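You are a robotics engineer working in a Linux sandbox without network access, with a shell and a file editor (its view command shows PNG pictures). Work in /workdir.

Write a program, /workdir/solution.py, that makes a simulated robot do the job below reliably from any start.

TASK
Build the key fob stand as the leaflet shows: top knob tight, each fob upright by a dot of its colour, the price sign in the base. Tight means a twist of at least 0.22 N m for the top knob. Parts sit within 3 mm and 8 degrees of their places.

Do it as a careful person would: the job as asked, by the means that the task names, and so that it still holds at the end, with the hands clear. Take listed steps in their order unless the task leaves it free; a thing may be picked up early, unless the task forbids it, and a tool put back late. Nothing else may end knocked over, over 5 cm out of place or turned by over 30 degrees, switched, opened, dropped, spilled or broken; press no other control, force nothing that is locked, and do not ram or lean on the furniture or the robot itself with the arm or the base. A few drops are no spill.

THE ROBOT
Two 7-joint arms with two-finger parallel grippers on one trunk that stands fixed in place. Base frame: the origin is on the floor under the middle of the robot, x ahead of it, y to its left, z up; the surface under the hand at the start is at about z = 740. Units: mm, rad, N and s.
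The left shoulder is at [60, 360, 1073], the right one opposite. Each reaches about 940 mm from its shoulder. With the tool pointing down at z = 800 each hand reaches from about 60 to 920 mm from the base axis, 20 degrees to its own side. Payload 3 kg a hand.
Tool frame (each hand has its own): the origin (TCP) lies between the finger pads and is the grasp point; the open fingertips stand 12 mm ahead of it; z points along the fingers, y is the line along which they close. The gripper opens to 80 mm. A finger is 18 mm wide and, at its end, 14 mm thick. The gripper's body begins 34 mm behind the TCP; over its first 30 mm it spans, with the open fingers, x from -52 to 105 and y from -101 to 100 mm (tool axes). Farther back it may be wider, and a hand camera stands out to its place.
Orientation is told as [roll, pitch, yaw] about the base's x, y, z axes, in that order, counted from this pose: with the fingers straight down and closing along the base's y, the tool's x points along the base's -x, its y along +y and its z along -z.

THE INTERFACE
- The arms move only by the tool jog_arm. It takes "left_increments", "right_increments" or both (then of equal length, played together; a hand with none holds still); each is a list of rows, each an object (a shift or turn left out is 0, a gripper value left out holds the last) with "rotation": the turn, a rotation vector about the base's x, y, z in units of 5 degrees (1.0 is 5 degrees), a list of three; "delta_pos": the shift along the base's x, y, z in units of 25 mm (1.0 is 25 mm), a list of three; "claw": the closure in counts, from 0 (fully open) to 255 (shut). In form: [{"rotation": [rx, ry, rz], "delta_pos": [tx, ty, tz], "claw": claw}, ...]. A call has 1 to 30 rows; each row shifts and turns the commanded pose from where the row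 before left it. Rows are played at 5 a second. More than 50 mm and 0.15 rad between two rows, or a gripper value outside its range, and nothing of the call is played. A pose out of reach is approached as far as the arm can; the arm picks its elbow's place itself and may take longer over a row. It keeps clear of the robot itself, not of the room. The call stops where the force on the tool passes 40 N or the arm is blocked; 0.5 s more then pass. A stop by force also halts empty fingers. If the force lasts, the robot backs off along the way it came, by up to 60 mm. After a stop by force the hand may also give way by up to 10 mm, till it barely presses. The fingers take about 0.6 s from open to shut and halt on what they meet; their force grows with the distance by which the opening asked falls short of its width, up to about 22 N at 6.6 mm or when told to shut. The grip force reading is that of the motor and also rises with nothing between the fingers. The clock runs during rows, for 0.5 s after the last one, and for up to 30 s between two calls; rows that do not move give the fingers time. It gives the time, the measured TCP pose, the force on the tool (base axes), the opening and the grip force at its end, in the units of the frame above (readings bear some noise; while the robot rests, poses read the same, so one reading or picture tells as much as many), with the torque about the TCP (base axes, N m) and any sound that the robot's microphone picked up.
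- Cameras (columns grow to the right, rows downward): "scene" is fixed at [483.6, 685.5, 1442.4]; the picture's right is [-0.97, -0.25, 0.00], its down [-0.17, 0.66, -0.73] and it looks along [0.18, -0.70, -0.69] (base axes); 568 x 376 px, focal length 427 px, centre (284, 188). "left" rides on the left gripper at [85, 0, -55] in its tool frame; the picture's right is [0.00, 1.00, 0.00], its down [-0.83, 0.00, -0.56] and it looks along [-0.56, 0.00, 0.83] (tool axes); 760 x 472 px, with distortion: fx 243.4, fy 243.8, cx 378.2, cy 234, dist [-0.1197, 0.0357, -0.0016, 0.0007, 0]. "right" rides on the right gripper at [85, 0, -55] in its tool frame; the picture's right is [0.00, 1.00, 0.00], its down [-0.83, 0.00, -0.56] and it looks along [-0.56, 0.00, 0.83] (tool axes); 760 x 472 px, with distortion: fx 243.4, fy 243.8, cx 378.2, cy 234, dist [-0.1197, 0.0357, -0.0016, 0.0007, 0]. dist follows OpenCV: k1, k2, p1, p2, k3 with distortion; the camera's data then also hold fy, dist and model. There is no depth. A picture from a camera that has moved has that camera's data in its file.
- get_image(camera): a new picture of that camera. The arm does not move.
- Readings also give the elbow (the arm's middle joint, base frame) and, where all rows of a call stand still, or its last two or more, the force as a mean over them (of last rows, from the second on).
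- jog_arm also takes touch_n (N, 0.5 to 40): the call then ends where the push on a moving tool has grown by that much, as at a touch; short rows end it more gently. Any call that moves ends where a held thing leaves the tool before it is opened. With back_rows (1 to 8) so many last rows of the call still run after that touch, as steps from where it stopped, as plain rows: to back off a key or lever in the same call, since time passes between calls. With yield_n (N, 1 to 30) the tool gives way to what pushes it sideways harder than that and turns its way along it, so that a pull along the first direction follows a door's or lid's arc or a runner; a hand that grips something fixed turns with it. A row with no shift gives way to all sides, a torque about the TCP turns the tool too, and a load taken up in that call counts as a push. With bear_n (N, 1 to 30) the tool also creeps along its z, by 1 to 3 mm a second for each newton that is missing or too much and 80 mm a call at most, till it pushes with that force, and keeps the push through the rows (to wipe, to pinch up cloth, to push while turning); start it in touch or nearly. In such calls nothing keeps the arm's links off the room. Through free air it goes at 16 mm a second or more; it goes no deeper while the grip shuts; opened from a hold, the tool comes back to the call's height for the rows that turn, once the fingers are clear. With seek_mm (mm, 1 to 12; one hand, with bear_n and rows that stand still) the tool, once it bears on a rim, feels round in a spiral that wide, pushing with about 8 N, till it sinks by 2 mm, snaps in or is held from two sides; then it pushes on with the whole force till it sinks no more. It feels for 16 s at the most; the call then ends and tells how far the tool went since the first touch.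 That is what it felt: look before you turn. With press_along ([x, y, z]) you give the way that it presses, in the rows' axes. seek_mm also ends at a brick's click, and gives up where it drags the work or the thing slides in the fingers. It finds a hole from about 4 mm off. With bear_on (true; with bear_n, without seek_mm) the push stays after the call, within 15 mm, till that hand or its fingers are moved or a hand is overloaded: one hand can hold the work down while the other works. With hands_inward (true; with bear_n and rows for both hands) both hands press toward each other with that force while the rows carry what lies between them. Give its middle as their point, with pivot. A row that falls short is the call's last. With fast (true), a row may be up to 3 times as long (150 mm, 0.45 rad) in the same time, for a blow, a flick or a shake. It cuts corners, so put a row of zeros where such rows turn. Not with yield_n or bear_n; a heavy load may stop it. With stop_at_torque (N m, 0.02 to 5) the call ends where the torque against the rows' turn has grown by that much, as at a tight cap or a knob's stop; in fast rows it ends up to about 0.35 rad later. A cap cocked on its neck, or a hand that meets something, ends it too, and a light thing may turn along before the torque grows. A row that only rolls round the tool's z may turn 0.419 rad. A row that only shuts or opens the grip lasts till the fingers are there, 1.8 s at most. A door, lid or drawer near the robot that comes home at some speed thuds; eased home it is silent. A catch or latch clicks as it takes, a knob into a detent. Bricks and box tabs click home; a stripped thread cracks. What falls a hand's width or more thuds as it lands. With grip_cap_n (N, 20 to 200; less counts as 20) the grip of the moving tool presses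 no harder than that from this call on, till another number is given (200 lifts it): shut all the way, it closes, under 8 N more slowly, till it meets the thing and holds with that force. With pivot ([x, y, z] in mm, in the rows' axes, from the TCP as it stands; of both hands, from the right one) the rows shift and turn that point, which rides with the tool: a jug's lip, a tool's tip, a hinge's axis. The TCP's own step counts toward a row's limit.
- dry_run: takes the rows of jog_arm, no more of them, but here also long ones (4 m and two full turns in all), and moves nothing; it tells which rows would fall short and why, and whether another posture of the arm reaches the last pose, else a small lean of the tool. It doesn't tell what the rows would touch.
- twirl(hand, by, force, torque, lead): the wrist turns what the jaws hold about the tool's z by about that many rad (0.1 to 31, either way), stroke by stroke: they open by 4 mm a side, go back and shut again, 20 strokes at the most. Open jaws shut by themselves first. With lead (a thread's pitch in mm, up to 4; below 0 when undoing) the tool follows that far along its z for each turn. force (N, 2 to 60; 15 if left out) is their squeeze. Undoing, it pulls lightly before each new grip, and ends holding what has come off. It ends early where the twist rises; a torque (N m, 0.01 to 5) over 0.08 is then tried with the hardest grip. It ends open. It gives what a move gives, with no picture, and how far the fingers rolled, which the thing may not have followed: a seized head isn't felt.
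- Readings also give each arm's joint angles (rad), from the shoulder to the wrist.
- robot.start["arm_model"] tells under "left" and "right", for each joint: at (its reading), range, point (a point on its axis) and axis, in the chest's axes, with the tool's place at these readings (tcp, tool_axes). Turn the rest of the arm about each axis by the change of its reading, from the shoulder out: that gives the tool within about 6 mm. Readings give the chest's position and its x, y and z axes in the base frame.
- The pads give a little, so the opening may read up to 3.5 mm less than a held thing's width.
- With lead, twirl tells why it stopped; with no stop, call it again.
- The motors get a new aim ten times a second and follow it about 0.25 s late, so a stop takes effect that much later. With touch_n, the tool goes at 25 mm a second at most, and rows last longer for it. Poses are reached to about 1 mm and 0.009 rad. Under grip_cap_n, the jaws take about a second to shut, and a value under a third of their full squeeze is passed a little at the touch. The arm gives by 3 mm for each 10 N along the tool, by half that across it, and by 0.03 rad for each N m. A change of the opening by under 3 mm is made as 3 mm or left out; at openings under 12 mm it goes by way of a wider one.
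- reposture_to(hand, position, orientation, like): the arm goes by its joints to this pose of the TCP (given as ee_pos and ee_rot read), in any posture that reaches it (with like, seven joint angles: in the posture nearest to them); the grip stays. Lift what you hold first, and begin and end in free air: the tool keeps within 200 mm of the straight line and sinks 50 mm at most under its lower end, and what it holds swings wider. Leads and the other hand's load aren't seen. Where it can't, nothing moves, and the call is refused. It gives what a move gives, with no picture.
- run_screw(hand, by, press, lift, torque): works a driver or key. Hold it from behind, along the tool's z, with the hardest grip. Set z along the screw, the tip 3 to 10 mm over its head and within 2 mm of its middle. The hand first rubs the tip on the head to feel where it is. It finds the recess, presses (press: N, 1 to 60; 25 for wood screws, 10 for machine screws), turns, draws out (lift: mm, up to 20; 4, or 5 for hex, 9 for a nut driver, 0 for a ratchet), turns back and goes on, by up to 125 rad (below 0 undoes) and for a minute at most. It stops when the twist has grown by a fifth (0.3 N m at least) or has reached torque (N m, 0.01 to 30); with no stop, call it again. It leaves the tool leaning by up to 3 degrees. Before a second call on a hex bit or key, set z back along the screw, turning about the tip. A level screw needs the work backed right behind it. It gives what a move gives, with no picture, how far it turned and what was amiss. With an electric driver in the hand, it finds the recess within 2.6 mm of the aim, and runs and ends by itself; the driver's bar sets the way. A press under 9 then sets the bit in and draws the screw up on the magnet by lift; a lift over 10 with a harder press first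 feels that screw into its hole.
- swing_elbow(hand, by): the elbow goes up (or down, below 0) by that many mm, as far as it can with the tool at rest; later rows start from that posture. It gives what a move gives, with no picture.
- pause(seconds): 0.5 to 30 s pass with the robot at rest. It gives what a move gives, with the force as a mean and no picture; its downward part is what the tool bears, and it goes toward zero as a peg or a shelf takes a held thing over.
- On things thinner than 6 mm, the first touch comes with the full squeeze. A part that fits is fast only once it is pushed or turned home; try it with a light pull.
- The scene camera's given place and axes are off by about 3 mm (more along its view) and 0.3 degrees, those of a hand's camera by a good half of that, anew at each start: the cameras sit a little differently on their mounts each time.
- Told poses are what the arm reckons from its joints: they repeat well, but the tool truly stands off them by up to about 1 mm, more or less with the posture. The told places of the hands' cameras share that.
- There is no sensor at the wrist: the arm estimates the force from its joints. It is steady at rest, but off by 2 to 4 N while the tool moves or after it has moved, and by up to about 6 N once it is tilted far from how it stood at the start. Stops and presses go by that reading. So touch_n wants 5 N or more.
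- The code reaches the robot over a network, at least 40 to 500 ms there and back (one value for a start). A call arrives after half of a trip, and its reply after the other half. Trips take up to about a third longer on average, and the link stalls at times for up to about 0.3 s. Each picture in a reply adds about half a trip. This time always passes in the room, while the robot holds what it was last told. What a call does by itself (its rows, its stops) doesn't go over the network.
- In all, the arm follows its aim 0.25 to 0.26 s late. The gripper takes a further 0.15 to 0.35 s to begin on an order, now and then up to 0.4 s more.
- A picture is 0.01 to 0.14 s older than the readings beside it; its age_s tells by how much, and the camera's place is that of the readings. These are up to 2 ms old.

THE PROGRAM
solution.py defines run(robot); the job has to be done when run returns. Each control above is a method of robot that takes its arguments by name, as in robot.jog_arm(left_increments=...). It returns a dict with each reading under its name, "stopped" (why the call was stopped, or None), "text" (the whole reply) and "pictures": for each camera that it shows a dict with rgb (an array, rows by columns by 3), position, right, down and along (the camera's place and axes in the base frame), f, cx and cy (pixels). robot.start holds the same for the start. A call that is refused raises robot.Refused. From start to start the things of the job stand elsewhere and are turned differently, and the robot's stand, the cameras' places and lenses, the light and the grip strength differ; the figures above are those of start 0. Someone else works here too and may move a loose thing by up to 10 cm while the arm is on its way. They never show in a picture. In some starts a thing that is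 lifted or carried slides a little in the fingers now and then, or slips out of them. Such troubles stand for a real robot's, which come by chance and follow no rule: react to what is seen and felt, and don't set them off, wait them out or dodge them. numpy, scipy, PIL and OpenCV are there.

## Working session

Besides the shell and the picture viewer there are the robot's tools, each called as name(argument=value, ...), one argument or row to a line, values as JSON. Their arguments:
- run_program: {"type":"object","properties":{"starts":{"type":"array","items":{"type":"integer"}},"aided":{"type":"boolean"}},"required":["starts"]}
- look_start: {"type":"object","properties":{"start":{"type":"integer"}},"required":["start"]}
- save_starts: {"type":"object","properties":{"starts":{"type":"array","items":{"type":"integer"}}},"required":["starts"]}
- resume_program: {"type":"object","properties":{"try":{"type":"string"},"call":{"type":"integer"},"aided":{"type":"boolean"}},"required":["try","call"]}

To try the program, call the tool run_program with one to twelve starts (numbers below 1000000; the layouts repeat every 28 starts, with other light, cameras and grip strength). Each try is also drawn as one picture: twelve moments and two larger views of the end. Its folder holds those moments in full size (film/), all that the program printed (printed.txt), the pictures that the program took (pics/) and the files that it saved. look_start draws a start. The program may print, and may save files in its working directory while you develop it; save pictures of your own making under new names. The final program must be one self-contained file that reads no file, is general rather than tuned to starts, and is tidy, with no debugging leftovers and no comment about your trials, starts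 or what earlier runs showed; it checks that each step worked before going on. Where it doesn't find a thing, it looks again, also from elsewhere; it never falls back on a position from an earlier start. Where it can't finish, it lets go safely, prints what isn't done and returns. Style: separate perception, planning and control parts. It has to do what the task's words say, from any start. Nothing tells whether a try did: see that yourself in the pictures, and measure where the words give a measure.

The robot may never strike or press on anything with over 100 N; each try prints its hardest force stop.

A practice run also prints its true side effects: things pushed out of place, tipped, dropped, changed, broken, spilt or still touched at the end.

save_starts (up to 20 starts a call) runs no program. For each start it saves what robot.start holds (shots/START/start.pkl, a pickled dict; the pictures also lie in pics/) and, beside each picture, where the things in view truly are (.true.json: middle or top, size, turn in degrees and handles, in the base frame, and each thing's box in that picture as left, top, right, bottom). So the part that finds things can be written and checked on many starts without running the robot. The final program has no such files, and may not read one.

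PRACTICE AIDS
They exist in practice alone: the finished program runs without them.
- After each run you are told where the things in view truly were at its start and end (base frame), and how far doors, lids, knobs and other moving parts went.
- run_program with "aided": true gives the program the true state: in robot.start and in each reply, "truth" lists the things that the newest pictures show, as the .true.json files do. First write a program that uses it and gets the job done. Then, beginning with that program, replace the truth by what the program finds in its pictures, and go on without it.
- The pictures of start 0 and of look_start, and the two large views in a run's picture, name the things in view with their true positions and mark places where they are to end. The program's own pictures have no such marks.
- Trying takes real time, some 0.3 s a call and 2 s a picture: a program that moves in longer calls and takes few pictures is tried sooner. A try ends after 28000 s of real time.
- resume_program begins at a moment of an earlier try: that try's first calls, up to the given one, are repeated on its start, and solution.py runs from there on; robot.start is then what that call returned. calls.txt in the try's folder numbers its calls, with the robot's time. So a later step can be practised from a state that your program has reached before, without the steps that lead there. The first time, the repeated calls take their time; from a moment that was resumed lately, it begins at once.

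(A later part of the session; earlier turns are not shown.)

run_program(
  starts=[140,141,142,143,144,145,146,147,148,149,150,151],
)

```text
start 140: the program ran to its end; ended at 1587 s after 686 calls; force stops 0; side effects: none; picture: runs/051_start140/film.png
truly, at the start (base frame, mm): stand base middle [710.0, -51.0, 847.0], turned -104.0 degrees; short sleeve middle [552.0, -41.0, 750.0], turned -76.0 degrees; long sleeve middle [588.0, 247.0, 767.0], turned -62.0 degrees; orange sleeve middle [688.0, 358.0, 762.0], turned -148.0 degrees; large tier middle [770.0, 176.0, 755.0], turned -16.0 degrees; small tier middle [770.0, -241.0, 755.0], turned -121.0 degrees; red key fob middle [528.0, -184.0, 778.0], turned -104.0 degrees; blue key fob middle [514.0, -244.0, 778.0], turned -104.0 degrees; red key fob middle [567.0, -194.0, 778.0], turned -104.0 degrees; blue key fob middle [552.0, -254.0, 778.0], turned -104.0 degrees; red key fob middle [606.0, -203.0, 778.0], turned -104.0 degrees; blue key fob middle [591.0, -263.0, 778.0], turned -104.0 degrees; red key fob middle [645.0, -213.0, 778.0], turned -104.0 degrees; blue key fob middle [630.0, -273.0, 778.0], turned -104.0 degrees; green key fob middle [499.0, -305.0, 778.0], turned -104.0 degrees; green key fob middle [538.0, -314.0, 778.0], turned -104.0 degrees
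truly, at the end (base frame, mm): stand base middle [708.0, -56.0, 847.0], turned 2.0 degrees; long sleeve middle [708.0, -26.0, 841.0], turned 78.0 degrees; orange sleeve middle [708.0, -25.0, 920.0], turned -70.0 degrees; large tier middle [708.0, -25.0, 799.0], turned 92.0 degrees; small tier middle [708.0, -25.0, 883.0], turned 1.0 degrees; red key fob middle [783.0, -22.0, 822.0], turned 92.0 degrees; blue key fob middle [656.0, -81.0, 822.0], turned -43.0 degrees; red key fob middle [632.0, -28.0, 822.0], turned -88.0 degrees; blue key fob middle [759.0, 30.0, 822.0], turned -43.0 degrees; red key fob middle [711.0, -101.0, 822.0], turned -178.0 degrees; blue key fob middle [763.0, -77.0, 822.0], turned -133.0 degrees; red key fob middle [705.0, 51.0, 822.0], turned 2.0 degrees; blue key fob middle [652.0, 27.0, 822.0], turned 47.0 degrees; green key fob middle [748.0, -25.0, 906.0], turned 91.0 degrees; green key fob middle [708.0, -66.0, 906.0], turned 1.0 degrees; green key fob middle [706.0, 14.0, 906.0], turned 1.0 degrees
[52] large tier has slipped from the fingers.
[91] long sleeve is not where it was.
[175] knob has slipped from the fingers.
[238] red fob has slipped from the fingers.
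[411] blue fob has slipped from the fingers.
[496] base is not where it was.
[686] The key fob stand is built.
calls 686 pics 104 sim 1587.0 real 1961 heard [35, 81]

start 141: the program ran to its end; ended at 1318 s after 624 calls; force stops 0; side effects: none; picture: runs/051_start141/film.png
truly, at the start (base frame, mm): stand base middle [718.0, 57.0, 847.0], turned -85.0 degrees; short sleeve middle [518.0, 119.0, 750.0], turned -52.0 degrees; long sleeve middle [507.0, 262.0, 767.0], turned -116.0 degrees; orange sleeve middle [574.0, 364.0, 762.0], turned 0.0 degrees; large tier middle [734.0, 283.0, 755.0], turned 105.0 degrees; small tier middle [776.0, -113.0, 755.0], turned -68.0 degrees; red key fob middle [564.0, -150.0, 778.0], turned -82.0 degrees; blue key fob middle [573.0, -212.0, 778.0], turned -82.0 degrees; red key fob middle [604.0, -145.0, 778.0], turned -82.0 degrees; blue key fob middle [612.0, -206.0, 778.0], turned -82.0 degrees; red key fob middle [643.0, -139.0, 778.0], turned -82.0 degrees; blue key fob middle [652.0, -200.0, 778.0], turned -82.0 degrees; red key fob middle [683.0, -133.0, 778.0], turned -82.0 degrees; blue key fob middle [692.0, -195.0, 778.0], turned -82.0 degrees; green key fob middle [581.0, -273.0, 778.0], turned -82.0 degrees; green key fob middle [621.0, -267.0, 778.0], turned -82.0 degrees
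truly, at the end (base frame, mm): stand base middle [702.0, 41.0, 847.0], turned 22.0 degrees; long sleeve middle [691.0, 69.0, 841.0], turned -3.0 degrees; orange sleeve middle [690.0, 69.0, 920.0], turned 58.0 degrees; large tier middle [690.0, 69.0, 799.0], turned -158.0 degrees; small tier middle [690.0, 69.0, 883.0], turned 22.0 degrees; red key fob middle [620.0, 40.0, 822.0], turned -67.0 degrees; blue key fob middle [660.0, -1.0, 822.0], turned -23.0 degrees; red key fob middle [761.0, 99.0, 822.0], turned -68.0 degrees; blue key fob middle [620.0, 98.0, 822.0], turned -113.0 degrees; red key fob middle [719.0, -1.0, 822.0], turned -158.0 degrees; blue key fob middle [720.0, 139.0, 822.0], turned -23.0 degrees; red key fob middle [661.0, 139.0, 822.0], turned 22.0 degrees; blue key fob middle [761.0, 40.0, 822.0], turned -113.0 degrees; green key fob middle [653.0, 53.0, 906.0], turned -67.0 degrees; green key fob middle [727.0, 84.0, 906.0], turned -68.0 degrees; green key fob middle [704.0, 31.0, 906.0], turned -158.0 degrees
[115] orange sleeve is not where it was.
[317] blue fob has slipped from the fingers.
[388] blue fob is not where it was.
[624] The key fob stand is built.
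calls 624 pics 95 sim 1317.7 real 1806 heard [37, 56]

start 142: the program ran to its end; ended at 1057 s after 479 calls; force stops 0; side effects: none; picture: runs/051_start142/film.png
truly, at the start (base frame, mm): stand base middle [709.0, 96.0, 847.0], turned -101.0 degrees; short sleeve middle [623.0, 316.0, 750.0], turned -36.0 degrees; long sleeve middle [665.0, 433.0, 767.0], turned -40.0 degrees; orange sleeve middle [536.0, 102.0, 762.0], turned 149.0 degrees; large tier middle [846.0, 415.0, 755.0], turned -121.0 degrees; small tier middle [786.0, -87.0, 755.0], turned -89.0 degrees; red key fob middle [558.0, -79.0, 778.0], turned -94.0 degrees; blue key fob middle [553.0, -141.0, 778.0], turned -94.0 degrees; red key fob middle [598.0, -82.0, 778.0], turned -94.0 degrees; blue key fob middle [593.0, -144.0, 778.0], turned -94.0 degrees; red key fob middle [638.0, -85.0, 778.0], turned -94.0 degrees; blue key fob middle [633.0, -147.0, 778.0], turned -94.0 degrees; red key fob middle [678.0, -89.0, 778.0], turned -94.0 degrees; blue key fob middle [673.0, -150.0, 778.0], turned -94.0 degrees; green key fob middle [548.0, -203.0, 778.0], turned -94.0 degrees; green key fob middle [588.0, -206.0, 778.0], turned -94.0 degrees
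truly, at the end (base frame, mm): stand base middle [668.0, 90.0, 847.0], turned 34.0 degrees; long sleeve middle [652.0, 115.0, 841.0], turned 99.0 degrees; orange sleeve middle [651.0, 114.0, 920.0], turned -71.0 degrees; large tier middle [652.0, 115.0, 799.0], turned 35.0 degrees; small tier middle [651.0, 115.0, 883.0], turned 34.0 degrees; red key fob middle [589.0, 71.0, 822.0], turned -54.0 degrees; blue key fob middle [639.0, 40.0, 822.0], turned -10.0 degrees; red key fob middle [714.0, 158.0, 822.0], turned -55.0 degrees; blue key fob middle [665.0, 190.0, 822.0], turned -10.0 degrees; red key fob middle [695.0, 53.0, 822.0], turned -144.0 degrees; blue key fob middle [726.0, 101.0, 822.0], turned -100.0 degrees; red key fob middle [608.0, 177.0, 822.0], turned 35.0 degrees; blue key fob middle [577.0, 128.0, 822.0], turned 80.0 degrees; green key fob middle [675.0, 82.0, 906.0], turned 34.0 degrees; green key fob middle [684.0, 137.0, 906.0], turned 124.0 degrees; green key fob middle [629.0, 148.0, 906.0], turned -145.0 degrees
[479] The key fob stand is built.
calls 479 pics 75 sim 1056.8 real 1361 heard [36, 60]

start 143: the program ran to its end; ended at 1099 s after 471 calls; force stops 0; side effects: none; picture: runs/051_start143/film.png
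truly, at the start (base frame, mm): stand base middle [674.0, -111.0, 847.0], turned -93.0 degrees; short sleeve middle [698.0, 306.0, 750.0], turned 176.0 degrees; long sleeve middle [508.0, -76.0, 767.0], turned -50.0 degrees; orange sleeve middle [548.0, 163.0, 762.0], turned -111.0 degrees; large tier middle [696.0, 99.0, 755.0], turned -19.0 degrees; small tier middle [776.0, -295.0, 755.0], turned -94.0 degrees; red key fob middle [530.0, -263.0, 778.0], turned -94.0 degrees; blue key fob middle [525.0, -325.0, 778.0], turned -94.0 degrees; red key fob middle [570.0, -266.0, 778.0], turned -94.0 degrees; blue key fob middle [565.0, -328.0, 778.0], turned -94.0 degrees; red key fob middle [610.0, -269.0, 778.0], turned -94.0 degrees; blue key fob middle [605.0, -331.0, 778.0], turned -94.0 degrees; red key fob middle [649.0, -272.0, 778.0], turned -94.0 degrees; blue key fob middle [645.0, -334.0, 778.0], turned -94.0 degrees; green key fob middle [520.0, -387.0, 778.0], turned -94.0 degrees; green key fob middle [560.0, -390.0, 778.0], turned -94.0 degrees
truly, at the end (base frame, mm): stand base middle [675.0, -107.0, 847.0], turned -33.0 degrees; long sleeve middle [691.0, -81.0, 841.0], turned 7.0 degrees; orange sleeve middle [691.0, -81.0, 920.0], turned -47.0 degrees; large tier middle [691.0, -81.0, 799.0], turned 57.0 degrees; small tier middle [691.0, -82.0, 883.0], turned -33.0 degrees; red key fob middle [627.0, -40.0, 822.0], turned -123.0 degrees; blue key fob middle [766.0, -65.0, 822.0], turned 102.0 degrees; red key fob middle [650.0, -145.0, 822.0], turned -33.0 degrees; blue key fob middle [676.0, -6.0, 822.0], turned 12.0 degrees; red key fob middle [755.0, -123.0, 822.0], turned -123.0 degrees; blue key fob middle [707.0, -156.0, 822.0],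 turned -168.0 degrees; red key fob middle [732.0, -17.0, 822.0], turned -33.0 degrees; blue key fob middle [616.0, -97.0, 822.0], turned 102.0 degrees; green key fob middle [658.0, -60.0, 906.0], turned -123.0 degrees; green key fob middle [669.0, -115.0, 906.0], turned 147.0 degrees; green key fob middle [725.0, -103.0, 906.0], turned -123.0 degrees
[471] The key fob stand is built.
calls 471 pics 75 sim 1099.3 real 1402 heard [38, 62]

start 144: the program ran to its end; ended at 1054 s after 507 calls; force stops 0; side effects: none; picture: runs/051_start144/film.png
truly, at the start (base frame, mm): stand base middle [745.0, 139.0, 847.0], turned -125.0 degrees; short sleeve middle [607.0, 387.0, 750.0], turned 144.0 degrees; long sleeve middle [622.0, 316.0, 767.0], turned 110.0 degrees; orange sleeve middle [563.0, 71.0, 762.0], turned 125.0 degrees; large tier middle [785.0, 428.0, 755.0], turned 78.0 degrees; small tier middle [838.0, -64.0, 755.0], turned -163.0 degrees; red key fob middle [611.0, -89.0, 778.0], turned -84.0 degrees; blue key fob middle [617.0, -150.0, 778.0], turned -84.0 degrees; red key fob middle [651.0, -85.0, 778.0], turned -84.0 degrees; blue key fob middle [657.0, -146.0, 778.0], turned -84.0 degrees; red key fob middle [691.0, -81.0, 778.0], turned -84.0 degrees; blue key fob middle [697.0, -142.0, 778.0], turned -84.0 degrees; red key fob middle [731.0, -76.0, 778.0], turned -84.0 degrees; blue key fob middle [737.0, -138.0, 778.0], turned -84.0 degrees; green key fob middle [624.0, -212.0, 778.0], turned -84.0 degrees; green key fob middle [664.0, -208.0, 778.0], turned -84.0 degrees
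truly, at the end (base frame, mm): stand base middle [684.0, 90.0, 847.0], turned 24.0 degrees; long sleeve middle [671.0, 117.0, 841.0], turned -109.0 degrees; orange sleeve middle [671.0, 117.0, 920.0], turned -80.0 degrees; large tier middle [671.0, 117.0, 799.0], turned -156.0 degrees; small tier middle [671.0, 117.0, 883.0], turned 24.0 degrees; red key fob middle [741.0, 147.0, 822.0], turned 114.0 degrees; blue key fob middle [742.0, 88.0, 822.0], turned 69.0 degrees; red key fob middle [702.0, 47.0, 822.0], turned 24.0 degrees; blue key fob middle [600.0, 144.0, 822.0], turned 69.0 degrees; red key fob middle [640.0, 186.0, 822.0], turned -156.0 degrees; blue key fob middle [699.0, 188.0, 822.0], turned -21.0 degrees; red key fob middle [602.0, 86.0, 822.0], turned -66.0 degrees; blue key fob middle [644.0, 46.0, 822.0], turned -22.0 degrees; green key fob middle [708.0, 132.0, 906.0], turned 114.0 degrees; green key fob middle [635.0, 100.0, 906.0], turned -66.0 degrees; green key fob middle [687.0, 80.0, 906.0], turned -156.0 degrees
[121] orange sleeve is not where it was.
[507] The key fob stand is built.
calls 507 pics 80 sim 1054.1 real 1385 heard [37, 68]

start 145: the program ran to its end; ended at 1455 s after 557 calls; force stops 0; side effects: none; picture: runs/051_start145/film.png
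truly, at the start (base frame, mm): stand base middle [816.0, -79.0, 847.0], turned -101.0 degrees; short sleeve middle [683.0, -11.0, 750.0], turned -109.0 degrees; long sleeve middle [807.0, 309.0, 767.0], turned -42.0 degrees; orange sleeve middle [655.0, -121.0, 762.0], turned -128.0 degrees; large tier middle [906.0, 130.0, 755.0], turned -170.0 degrees; small tier middle [877.0, -255.0, 755.0], turned -172.0 degrees; red key fob middle [666.0, -230.0, 778.0], turned -99.0 degrees; blue key fob middle [656.0, -291.0, 778.0], turned -99.0 degrees; red key fob middle [705.0, -236.0, 778.0], turned -99.0 degrees; blue key fob middle [695.0, -297.0, 778.0], turned -99.0 degrees; red key fob middle [745.0, -243.0, 778.0], turned -99.0 degrees; blue key fob middle [735.0, -304.0, 778.0], turned -99.0 degrees; red key fob middle [784.0, -249.0, 778.0], turned -99.0 degrees; blue key fob middle [774.0, -310.0, 778.0], turned -99.0 degrees; green key fob middle [646.0, -352.0, 778.0], turned -99.0 degrees; green key fob middle [685.0, -359.0, 778.0], turned -99.0 degrees
truly, at the end (base frame, mm): stand base middle [791.0, 95.0, 847.0], turned -14.0 degrees; long sleeve middle [798.0, 124.0, 841.0], turned 22.0 degrees; orange sleeve middle [798.0, 125.0, 920.0], turned -36.0 degrees; large tier middle [798.0, 125.0, 799.0], turned -104.0 degrees; small tier middle [798.0, 125.0, 883.0], turned -104.0 degrees; red key fob middle [724.0, 143.0, 822.0], turned -104.0 degrees; blue key fob middle [758.0, 189.0, 822.0], turned -149.0 degrees; red key fob middle [872.0, 107.0, 822.0], turned -104.0 degrees; blue key fob middle [863.0, 164.0, 822.0], turned -59.0 degrees; red key fob middle [780.0, 51.0, 822.0], turned 166.0 degrees; blue key fob middle [838.0, 60.0, 822.0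], turned -149.0 degrees; red key fob middle [816.0, 199.0, 822.0], turned 166.0 degrees; blue key fob middle [733.0, 85.0, 822.0], turned -59.0 degrees; green key fob middle [788.0, 86.0, 906.0], turned -13.0 degrees; green key fob middle [837.0, 115.0, 906.0], turned -104.0 degrees; green key fob middle [807.0, 163.0, 906.0], turned -14.0 degrees
[557] The key fob stand is built.
calls 557 pics 85 sim 1455.0 real 1887 heard [38, 77]

start 146: the program ran to its end; ended at 1342 s after 583 calls; force stops 0; side effects: none; picture: runs/051_start146/film.png
truly, at the start (base frame, mm): stand base middle [759.0, 83.0, 847.0], turned -97.0 degrees; short sleeve middle [657.0, 229.0, 750.0], turned -155.0 degrees; long sleeve middle [914.0, 144.0, 767.0], turned 80.0 degrees; orange sleeve middle [584.0, 25.0, 762.0], turned 164.0 degrees; large tier middle [763.0, 379.0, 755.0], turned -87.0 degrees; small tier middle [842.0, -92.0, 755.0], turned -167.0 degrees; red key fob middle [610.0, -100.0, 778.0], turned -87.0 degrees; blue key fob middle [613.0, -162.0, 778.0], turned -87.0 degrees; red key fob middle [650.0, -98.0, 778.0], turned -87.0 degrees; blue key fob middle [653.0, -160.0, 778.0], turned -87.0 degrees; red key fob middle [690.0, -96.0, 778.0], turned -87.0 degrees; blue key fob middle [693.0, -158.0, 778.0], turned -87.0 degrees; red key fob middle [730.0, -94.0, 778.0], turned -87.0 degrees; blue key fob middle [733.0, -156.0, 778.0], turned -87.0 degrees; green key fob middle [616.0, -224.0, 778.0], turned -87.0 degrees; green key fob middle [656.0, -222.0, 778.0], turned -87.0 degrees
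truly, at the end (base frame, mm): stand base middle [693.0, 74.0, 847.0], turned 22.0 degrees; long sleeve middle [682.0, 102.0, 841.0], turned -109.0 degrees; orange sleeve middle [683.0, 102.0, 920.0], turned -84.0 degrees; large tier middle [682.0, 102.0, 799.0], turned 21.0 degrees; small tier middle [682.0, 102.0, 883.0], turned -69.0 degrees; red key fob middle [612.0, 75.0, 822.0], turned -68.0 degrees; blue key fob middle [651.0, 33.0, 822.0], turned -23.0 degrees; red key fob middle [753.0, 130.0, 822.0], turned -69.0 degrees; blue key fob middle [752.0, 72.0, 822.0], turned -114.0 degrees; red key fob middle [710.0, 31.0, 822.0], turned 21.0 degrees; blue key fob middle [712.0, 172.0, 822.0], turned -24.0 degrees; red key fob middle [655.0, 173.0, 822.0], turned -159.0 degrees; blue key fob middle [612.0, 132.0, 822.0], turned -114.0 degrees; green key fob middle [697.0, 64.0, 906.0], turned 22.0 degrees; green key fob middle [720.0, 116.0, 906.0], turned 112.0 degrees; green key fob middle [668.0, 139.0, 906.0], turned 21.0 degrees
[421] left arm has not got to its aim (out of reach).
[422] left arm has not got to its aim (out of reach).
[423] left arm has not got to its aim (out of reach).
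[430] left arm has not got to its aim (out of reach).
[583] The key fob stand is built.
calls 583 pics 86 sim 1342.2 real 1708 heard [38, 57]

start 147: the program ran to its end; ended at 1126 s after 470 calls; force stops 0; side effects: none; picture: runs/051_start147/film.png
truly, at the start (base frame, mm): stand base middle [677.0, 181.0, 847.0], turned -64.0 degrees; short sleeve middle [527.0, 73.0, 750.0], turned 137.0 degrees; long sleeve middle [506.0, 318.0, 767.0], turned -113.0 degrees; orange sleeve middle [431.0, 385.0, 762.0], turned -177.0 degrees; large tier middle [657.0, 476.0, 755.0], turned -106.0 degrees; small tier middle [843.0, 6.0, 755.0], turned -6.0 degrees; red key fob middle [587.0, -62.0, 778.0], turned -75.0 degrees; blue key fob middle [603.0, -121.0, 778.0], turned -75.0 degrees; red key fob middle [626.0, -51.0, 778.0], turned -75.0 degrees; blue key fob middle [641.0, -111.0, 778.0], turned -75.0 degrees; red key fob middle [664.0, -41.0, 778.0], turned -75.0 degrees; blue key fob middle [680.0, -101.0, 778.0], turned -75.0 degrees; red key fob middle [703.0, -31.0, 778.0], turned -75.0 degrees; blue key fob middle [719.0, -91.0, 778.0], turned -75.0 degrees; green key fob middle [619.0, -181.0, 778.0], turned -75.0 degrees; green key fob middle [657.0, -171.0, 778.0], turned -75.0 degrees
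truly, at the end (base frame, mm): stand base middle [594.0, 138.0, 847.0], turned -65.0 degrees; long sleeve middle [622.0, 151.0, 841.0], turned -118.0 degrees; orange sleeve middle [621.0, 151.0, 920.0], turned -177.0 degrees; large tier middle [621.0, 151.0, 799.0], turned -65.0 degrees; small tier middle [622.0, 151.0, 883.0], turned 25.0 degrees; red key fob middle [589.0, 220.0, 822.0], turned -154.0 degrees; blue key fob middle [647.0, 222.0, 822.0], turned 160.0 degrees; red key fob middle [553.0, 118.0, 822.0], turned 115.0 degrees; blue key fob middle [550.0, 177.0, 822.0], turned 71.0 degrees; red key fob middle [690.0, 184.0, 822.0], turned 115.0 degrees; blue key fob middle [693.0, 126.0, 822.0], turned 70.0 degrees; red key fob middle [654.0, 82.0, 822.0], turned 24.0 degrees; blue key fob middle [595.0, 79.0, 822.0], turned -21.0 degrees; green key fob middle [658.0, 169.0, 906.0], turned 115.0 degrees; green key fob middle [604.0, 188.0, 906.0], turned -155.0 degrees; green key fob middle [586.0, 134.0, 906.0], turned -65.0 degrees
[470] The key fob stand is built.
calls 470 pics 71 sim 1126.2 real 1367 heard [37, 61]

start 148: the program ran to its end; ended at 1215 s after 501 calls; force stops 0; side effects: none; picture: runs/051_start148/film.png
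truly, at the start (base frame, mm): stand base middle [767.0, -9.0, 847.0], turned -93.0 degrees; short sleeve middle [593.0, -47.0, 750.0], turned 86.0 degrees; long sleeve middle [618.0, 67.0, 767.0], turned -37.0 degrees; orange sleeve middle [677.0, 170.0, 762.0], turned -14.0 degrees; large tier middle [846.0, 207.0, 755.0], turned 82.0 degrees; small tier middle [894.0, -218.0, 755.0], turned 10.0 degrees; red key fob middle [608.0, -166.0, 778.0], turned -98.0 degrees; blue key fob middle [599.0, -228.0, 778.0], turned -98.0 degrees; red key fob middle [647.0, -172.0, 778.0], turned -98.0 degrees; blue key fob middle [639.0, -233.0, 778.0], turned -98.0 degrees; red key fob middle [687.0, -178.0, 778.0], turned -98.0 degrees; blue key fob middle [678.0, -239.0, 778.0], turned -98.0 degrees; red key fob middle [727.0, -183.0, 778.0], turned -98.0 degrees; blue key fob middle [718.0, -244.0, 778.0], turned -98.0 degrees; green key fob middle [591.0, -289.0, 778.0], turned -98.0 degrees; green key fob middle [630.0, -295.0, 778.0], turned -98.0 degrees
truly, at the end (base frame, mm): stand base middle [682.0, 25.0, 847.0], turned -99.0 degrees; long sleeve middle [712.0, 20.0, 841.0], turned -107.0 degrees; orange sleeve middle [713.0, 21.0, 920.0], turned -26.0 degrees; large tier middle [712.0, 20.0, 799.0], turned 80.0 degrees; small tier middle [712.0, 20.0, 883.0], turned 83.0 degrees; red key fob middle [725.0, 95.0, 822.0], turned 170.0 degrees; blue key fob middle [756.0, -42.0, 822.0], turned 35.0 degrees; red key fob middle [700.0, -55.0, 822.0], turned 170.0 degrees; blue key fob middle [650.0, -24.0, 822.0], turned 125.0 degrees; red key fob middle [787.0, 8.0, 822.0], turned -100.0 degrees; blue key fob middle [774.0, 65.0, 822.0], turned -55.0 degrees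; red key fob middle [637.0, 33.0, 822.0], turned 80.0 degrees; blue key fob middle [668.0, 82.0, 822.0], turned 35.0 degrees; green key fob middle [752.0, 15.0, 906.0], turned 82.0 degrees; green key fob middle [672.0, 25.0, 906.0], turned 83.0 degrees; green key fob middle [717.0, 60.0, 906.0], turned -8.0 degrees
[501] The key fob stand is built.
calls 501 pics 77 sim 1214.5 real 1588 heard [38, 78]

start 149: the program ran to its end; ended at 1052 s after 468 calls; force stops 0; side effects: none; picture: runs/051_start149/film.png
truly, at the start (base frame, mm): stand base middle [726.0, -55.0, 847.0], turned -100.0 degrees; short sleeve middle [575.0, 98.0, 750.0], turned -51.0 degrees; long sleeve middle [854.0, 60.0, 767.0], turned -64.0 degrees; orange sleeve middle [615.0, 240.0, 762.0], turned -22.0 degrees; large tier middle [826.0, 234.0, 755.0], turned -35.0 degrees; small tier middle [762.0, -245.0, 755.0], turned -8.0 degrees; red key fob middle [537.0, -202.0, 778.0], turned -105.0 degrees; blue key fob middle [521.0, -262.0, 778.0], turned -105.0 degrees; red key fob middle [576.0, -212.0, 778.0], turned -105.0 degrees; blue key fob middle [560.0, -272.0, 778.0], turned -105.0 degrees; red key fob middle [614.0, -223.0, 778.0], turned -105.0 degrees; blue key fob middle [598.0, -283.0, 778.0], turned -105.0 degrees; red key fob middle [653.0, -233.0, 778.0], turned -105.0 degrees; blue key fob middle [637.0, -293.0, 778.0], turned -105.0 degrees; green key fob middle [505.0, -322.0, 778.0], turned -105.0 degrees; green key fob middle [544.0, -332.0, 778.0], turned -105.0 degrees
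truly, at the end (base frame, mm): stand base middle [719.0, -47.0, 847.0], turned -115.0 degrees; long sleeve middle [745.0, -59.0, 841.0], turned -91.0 degrees; orange sleeve middle [746.0, -59.0, 920.0], turned -33.0 degrees; large tier middle [746.0, -60.0, 799.0], turned -26.0 degrees; small tier middle [745.0, -59.0, 883.0], turned -26.0 degrees; red key fob middle [779.0, 9.0, 822.0], turned 155.0 degrees; blue key fob middle [674.0, -85.0, 822.0], turned -71.0 degrees; red key fob middle [677.0, -27.0, 822.0], turned -116.0 degrees; blue key fob middle [771.0, -131.0, 822.0], turned -161.0 degrees; red key fob middle [713.0, -128.0, 822.0], turned 155.0 degrees; blue key fob middle [721.0, 12.0, 822.0], turned 19.0 degrees; red key fob middle [814.0, -93.0, 822.0], turned -116.0 degrees; blue key fob middle [817.0, -35.0, 822.0], turned -71.0 degrees; green key fob middle [781.0, -77.0, 906.0], turned 65.0 degrees; green key fob middle [762.0, -23.0, 906.0], turned 154.0 degrees; green key fob middle [709.0, -43.0, 906.0], turned 65.0 degrees
[468] The key fob stand is built.
calls 468 pics 75 sim 1051.7 real 1425 heard [39, 62]

start 150: the program ran to its end; ended at 1777 s after 810 calls; force stops 0; side effects: none; picture: runs/051_start150/film.png
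truly, at the start (base frame, mm): stand base middle [859.0, 67.0, 847.0], turned -107.0 degrees; short sleeve middle [647.0, 448.0, 750.0], turned -8.0 degrees; long sleeve middle [675.0, -64.0, 767.0], turned -6.0 degrees; orange sleeve middle [680.0, 78.0, 762.0], turned -28.0 degrees; large tier middle [826.0, 340.0, 755.0], turned 122.0 degrees; small tier middle [910.0, -126.0, 755.0], turned -76.0 degrees; red key fob middle [681.0, -130.0, 778.0], turned -88.0 degrees; blue key fob middle [683.0, -192.0, 778.0], turned -88.0 degrees; red key fob middle [721.0, -129.0, 778.0], turned -88.0 degrees; blue key fob middle [723.0, -191.0, 778.0], turned -88.0 degrees; red key fob middle [761.0, -128.0, 778.0], turned -88.0 degrees; blue key fob middle [763.0, -190.0, 778.0], turned -88.0 degrees; red key fob middle [801.0, -126.0, 778.0], turned -88.0 degrees; blue key fob middle [803.0, -188.0, 778.0], turned -88.0 degrees; green key fob middle [685.0, -254.0, 778.0], turned -88.0 degrees; green key fob middle [725.0, -253.0, 778.0], turned -88.0 degrees
truly, at the end (base frame, mm): stand base middle [756.0, 102.0, 847.0], turned -174.0 degrees; long sleeve middle [759.0, 73.0, 841.0], turned 44.0 degrees; orange sleeve middle [759.0, 73.0, 920.0], turned -105.0 degrees; large tier middle [759.0, 72.0, 799.0], turned 6.0 degrees; small tier middle [759.0, 73.0, 883.0], turned -174.0 degrees; red key fob middle [751.0, 148.0, 822.0], turned -174.0 degrees; blue key fob middle [819.0, 25.0, 822.0], turned 51.0 degrees; red key fob middle [684.0, 64.0, 822.0], turned -84.0 degrees; blue key fob middle [711.0, 13.0, 822.0], turned 141.0 degrees; red key fob middle [767.0, -3.0, 822.0], turned 6.0 degrees; blue key fob middle [807.0, 131.0, 822.0], turned 141.0 degrees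; red key fob middle [834.0, 80.0, 822.0], turned 96.0 degrees; blue key fob middle [700.0, 120.0, 822.0], turned -129.0 degrees; green key fob middle [755.0, 112.0, 906.0], turned -174.0 degrees; green key fob middle [799.0, 77.0, 906.0], turned -84.0 degrees; green key fob middle [719.0, 69.0, 906.0], turned -84.0 degrees
[54] fingers have missed the large tier.
[236] red fob has slipped from the fingers.
[548] Trying again, as no arm can take the sign to its place.
[570] Trying again, as no arm can take the sign to its place.
[592] Trying again, as no arm can take the sign to its place.
[604] Trying again, as no arm can take the sign to its place.
[625] Trying again, as no arm can take the sign to its place.
[637] Trying again, as no arm can take the sign to its place.
[658] Trying again, as no arm can take the sign to its place.
[679] Trying again, as no arm can take the sign to its place.
[700] Trying again, as no arm can take the sign to its place.
[712] Trying again, as no arm can take the sign to its place.
[724] Trying again, as no arm can take the sign to its place.
[745] Trying again, as no arm can take the sign to its place.
[766] Trying again, as no arm can take the sign to its place.
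[787] Trying again, as no arm can take the sign to its place.
[808] Trying again, as no arm can take the sign to its place.
[808] Stopped, as the work does not get on.
[810] Not done: sign not in place.
calls 810 pics 172 sim 1777.3 real 2044 heard [38, 81]

start 151: the program ran to its end; ended at 1005 s after 466 calls; force stops 0; side effects: none; picture: runs/051_start151/film.png
truly, at the start (base frame, mm): stand base middle [738.0, 17.0, 847.0], turned 130.0 degrees; short sleeve middle [550.0, 107.0, 750.0], turned 2.0 degrees; long sleeve middle [542.0, 197.0, 767.0], turned 139.0 degrees; orange sleeve middle [577.0, 335.0, 762.0], turned -133.0 degrees; large tier middle [850.0, 268.0, 755.0], turned 72.0 degrees; small tier middle [776.0, -198.0, 755.0], turned -175.0 degrees; red key fob middle [552.0, -173.0, 778.0], turned -94.0 degrees; blue key fob middle [547.0, -235.0, 778.0], turned -94.0 degrees; red key fob middle [592.0, -176.0, 778.0], turned -94.0 degrees; blue key fob middle [587.0, -238.0, 778.0], turned -94.0 degrees; red key fob middle [631.0, -179.0, 778.0], turned -94.0 degrees; blue key fob middle [627.0, -241.0, 778.0], turned -94.0 degrees; red key fob middle [671.0, -182.0, 778.0], turned -94.0 degrees; blue key fob middle [666.0, -244.0, 778.0], turned -94.0 degrees; green key fob middle [542.0, -297.0, 778.0], turned -94.0 degrees; green key fob middle [582.0, -300.0, 778.0], turned -94.0 degrees
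truly, at the end (base frame, mm): stand base middle [696.0, -15.0, 847.0], turned 7.0 degrees; long sleeve middle [691.0, 15.0, 841.0], turned 15.0 degrees; orange sleeve middle [692.0, 15.0, 920.0], turned 69.0 degrees; large tier middle [692.0, 15.0, 799.0], turned -83.0 degrees; small tier middle [692.0, 15.0, 883.0], turned 97.0 degrees; red key fob middle [681.0, 90.0, 822.0], turned -172.0 degrees; blue key fob middle [645.0, -45.0, 822.0], turned -38.0 degrees; red key fob middle [616.0, 5.0, 822.0], turned 98.0 degrees; blue key fob middle [752.0, -32.0, 822.0], turned -128.0 degrees; red key fob middle [767.0, 24.0, 822.0], turned 97.0 degrees; blue key fob middle [631.0, 62.0, 822.0], turned 52.0 degrees; red key fob middle [702.0, -61.0, 822.0], turned -173.0 degrees; blue key fob middle [738.0, 75.0, 822.0], turned -37.0 degrees; green key fob middle [697.0, -25.0, 906.0], turned 7.0 degrees; green key fob middle [731.0, 20.0, 906.0], turned 97.0 degrees; green key fob middle [687.0, 54.0, 906.0], turned 7.0 degrees
[466] The key fob stand is built.
calls 466 pics 75 sim 1004.5 real 1363 heard [38, 61]
```

```bash
cd /workdir && ls && ls runs | tail -15 && W=230 dev/lg 051_start150 490 570
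```

```text
data
dev
pics
runs
runs_mock
shots
solution.py
src
src_028
src_031
src_041
src_044
src_046
src_048
src_051
start0
tmp
mock19
mock2
mock20
mock21
mock22
mock23
mock24
mock26
mock3
mock4
mock5
mock6
mock7
mock8
mock9
490 fit refine base pic 77 [758.9 73.1 738.4 0.1 -0.1 51.] d [1.03 0.39 0.55 0.42 -0.23 0.14] sup 0.81 pres 0.86
490 fit refine small tier pic 77 [759.2 72.7 866.5 0. -0.2 50.9] d [0.08 -0.18 0.03 -0.06 0.03 -0.07] sup 0.83 pres 0.99
490 fit grip_seen green fob pic 77 [728. 97.6 897.1 0.2 0.4 140.6] d [-0.63 -0.38 0.98 -0.05 0.24 0.02] sup 0.86 pres 
490 fit grip_seen green fob pic 77 [728.4 97.3 896.9 0.2 0.3 140.6] d [-1.11 -0.37 0.78 -0.06 0.12 0.03] sup 0.87 pres 
492 = feel [727.8 98.1 906.6 0.1 -21.6 -39.] -> 3.33
496 fit sits green fob pic 78 [728.8 97.6 869.5 -0.1 -0.4 140.2] d [0.65 -0.25 -0.99 0.3 0.25 -0.72] sup 0.86 pres 0.91
496 = choose -> None
496 = choose -> None
496 = choose -> None
496 = choose -> None
496 = stand_goal green fob -> [758.9 73.1 740. 0. 0. -84.]
499 rep r 0 [389.9 -539.9 1080.1] [0.3 0. 0.1] F [0.2 -0.3 0.4] Tz -0.13 w 42.1 
500 > shift_stand left H([-0.5 -0.3 219.] z[0. 0. -1.] w36+14) [758.9 73.1 740. 0. 0. -84.]
502 fit refine base pic 79 [758. 70.3 739. 0.1 0.3 50.9] d [-0.9 -2.82 0.53 -0.38 0.27 -0.2] sup 0.85 pres 0.79
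504 = feel [757.9 69.7 958. 0. 0. -0.1] -> 0.24
508 = feel [758.3 73.4 955.2 0. -0.4 -134.9] -> 3.50
513 fit refine base pic 80 [758.1 70.9 739. -0.2 -0.1 -84.] d [-0.83 -2.18 -0.96 -0.15 0.23 -0.01] sup 0.86 pres 0.86
517 = choose -> T(right green fob c4.7 pick[764.3 -249.9 780.1 0 -22. 1.8] place[718.6 67. 910.3 0 -22. 5.9] drop0)
519 fit refine rack pic 81 [743.4 -189.1 738.9 0.1 0. 1.8] d [0.99 -0.56 1.79 0.15 0.02 0.06] sup 0.85 pres 0.96
519 fit refine green fob pic 81 [765.7 -250.4 742.3 0.1 0. 1.8] d [0.38 0.03 -0.45 0.01 0. -0.02] sup 0.74 pres 0.99
521 = feel [765.7 -250.4 781.3 0 -22. 1.8] -> 0.49
525 fit refine base pic 82 [759.1 74.2 739. -0.1 0. -83.9] d [1.08 3.24 -0.06 0.18 -0.11 0.07] sup 0.80 pres 0.88
525 fit refine small tier pic 82 [759.5 74. 866.9 -0.2 0 -84.] d [0.34 0.07 -0.15 0.04 -0.03 0.09] sup 0.82 pres 0.95
525 fit grip_seen green fob pic 82 [718. 68. 899.4 0.2 0. 5.9] d [-0.21 -0.35 0.94 0. 0.09 -0.] sup 0.89 pres 
525 fit grip_seen green fob pic 82 [718.2 68. 899.3 0.2 -0.6 5.9] d [-0.43 -0.35 0.89 -0.02 0.75 0.01] sup 0.89 pres 
527 = feel [720.1 69.7 906.6 0. -22.2 6.] -> 2.80
531 fit sits green fob pic 83 [720.3 70.2 869.8 -0.1 0.6 5.8] d [0.56 0.46 -1.16 -0.17 0.56 -0.28] sup 0.87 pres 0.96
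533 = choose -> T(right green fob c3.8 pick[805.3 -249.3 781.8 0.1 -22. 1.8] place[763.7 34.2 909.9 0 -22. 96.] drop0)
535 fit refine rack pic 84 [744. -189.1 739.2 0.2 0. 1.9] d [0.57 0.08 0.26 0.03 0.04 0.08] sup 0.81 pres 0.93
535 fit refine green fob pic 84 [806.7 -249. 742.6 0.2 0. 1.7] d [0.69 0.07 -0.4 0.01 0. -0.18] sup 0.71 pres 0.99
537 = feel [806.7 -249. 781.6 0. -22. 1.7] -> 0.75
541 fit refine base pic 85 [758.3 74.4 737.2 0.1 -0.5 -83.8] d [-0.84 0.21 -1.73 -0.54 -0.24 0.05] sup 0.79 pres None
541 fit refine small tier pic 85 [757.9 75.9 864.9 0 -0.5 -84.1] d [-0.16 0.51 -0.28 0.05 0.07 -0.2] sup 0.85 pres 0.97
541 fit grip_seen green fob pic 85 [763.9 33.9 897.9 -0.3 -0.2 95.8] d [0.3 0.42 0.87 0.26 -0.11 0.03] sup 0.86 pres 
541 fit grip_seen green fob pic 85 [763.9 33.7 898. -0.2 -0.4 95.9] d [0.5 0.42 0.95 0.25 0.06 0.07] sup 0.87 pres 
543 jog r 11 {t6.0} [761.6 36.7 908.5] [0. -22.3 96.3] F [-0.7 1.2 0.9] Tz 0.12 w 27.0 STOP 11  touch
545 jog r 2 {t6.0} [762.1 37.2 909.2] [0. -22. 96.4] F [-0.2 0.9 -0.6] Tz 0.11 w 27.0 STOP 2  touch
545 = feel [762.1 36.6 905.4 0.2 -22.1 96.4] -> 3.77
548 fit sits green fob pic 86 [762.2 36.5 868.8 0. -0.1 96.] d [0.2 0.29 -0.45 0.07 0.04 0.07] sup 0.88 pres 0.99
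548 = choose -> None
548 = choose -> None
548 = stand_goal sign -> None
548 PRINT Trying again, as no arm can take the sign to its place.
548 > find holder
555 search holder pic 88 2 True [900.4 -244.3 747.] z [-0.0, -0.0, 1.0] xz 0.00 None
555 > find sign
561 search sign pic 90 2 True [900.5 -244.1 763.3] z [0.0, -0.0, -1.0] xz -0.00 holder
570 search sign pic 93 3 True [900.8 -244.3 762.4] z [-0.0, 0.0, -1.0] xz 0.00 holder
570 = choose -> None
570 = choose -> None
570 = stand_goal sign -> None
570 PRINT Trying again, as no arm can take the sign to its place.
570 > find holder
```

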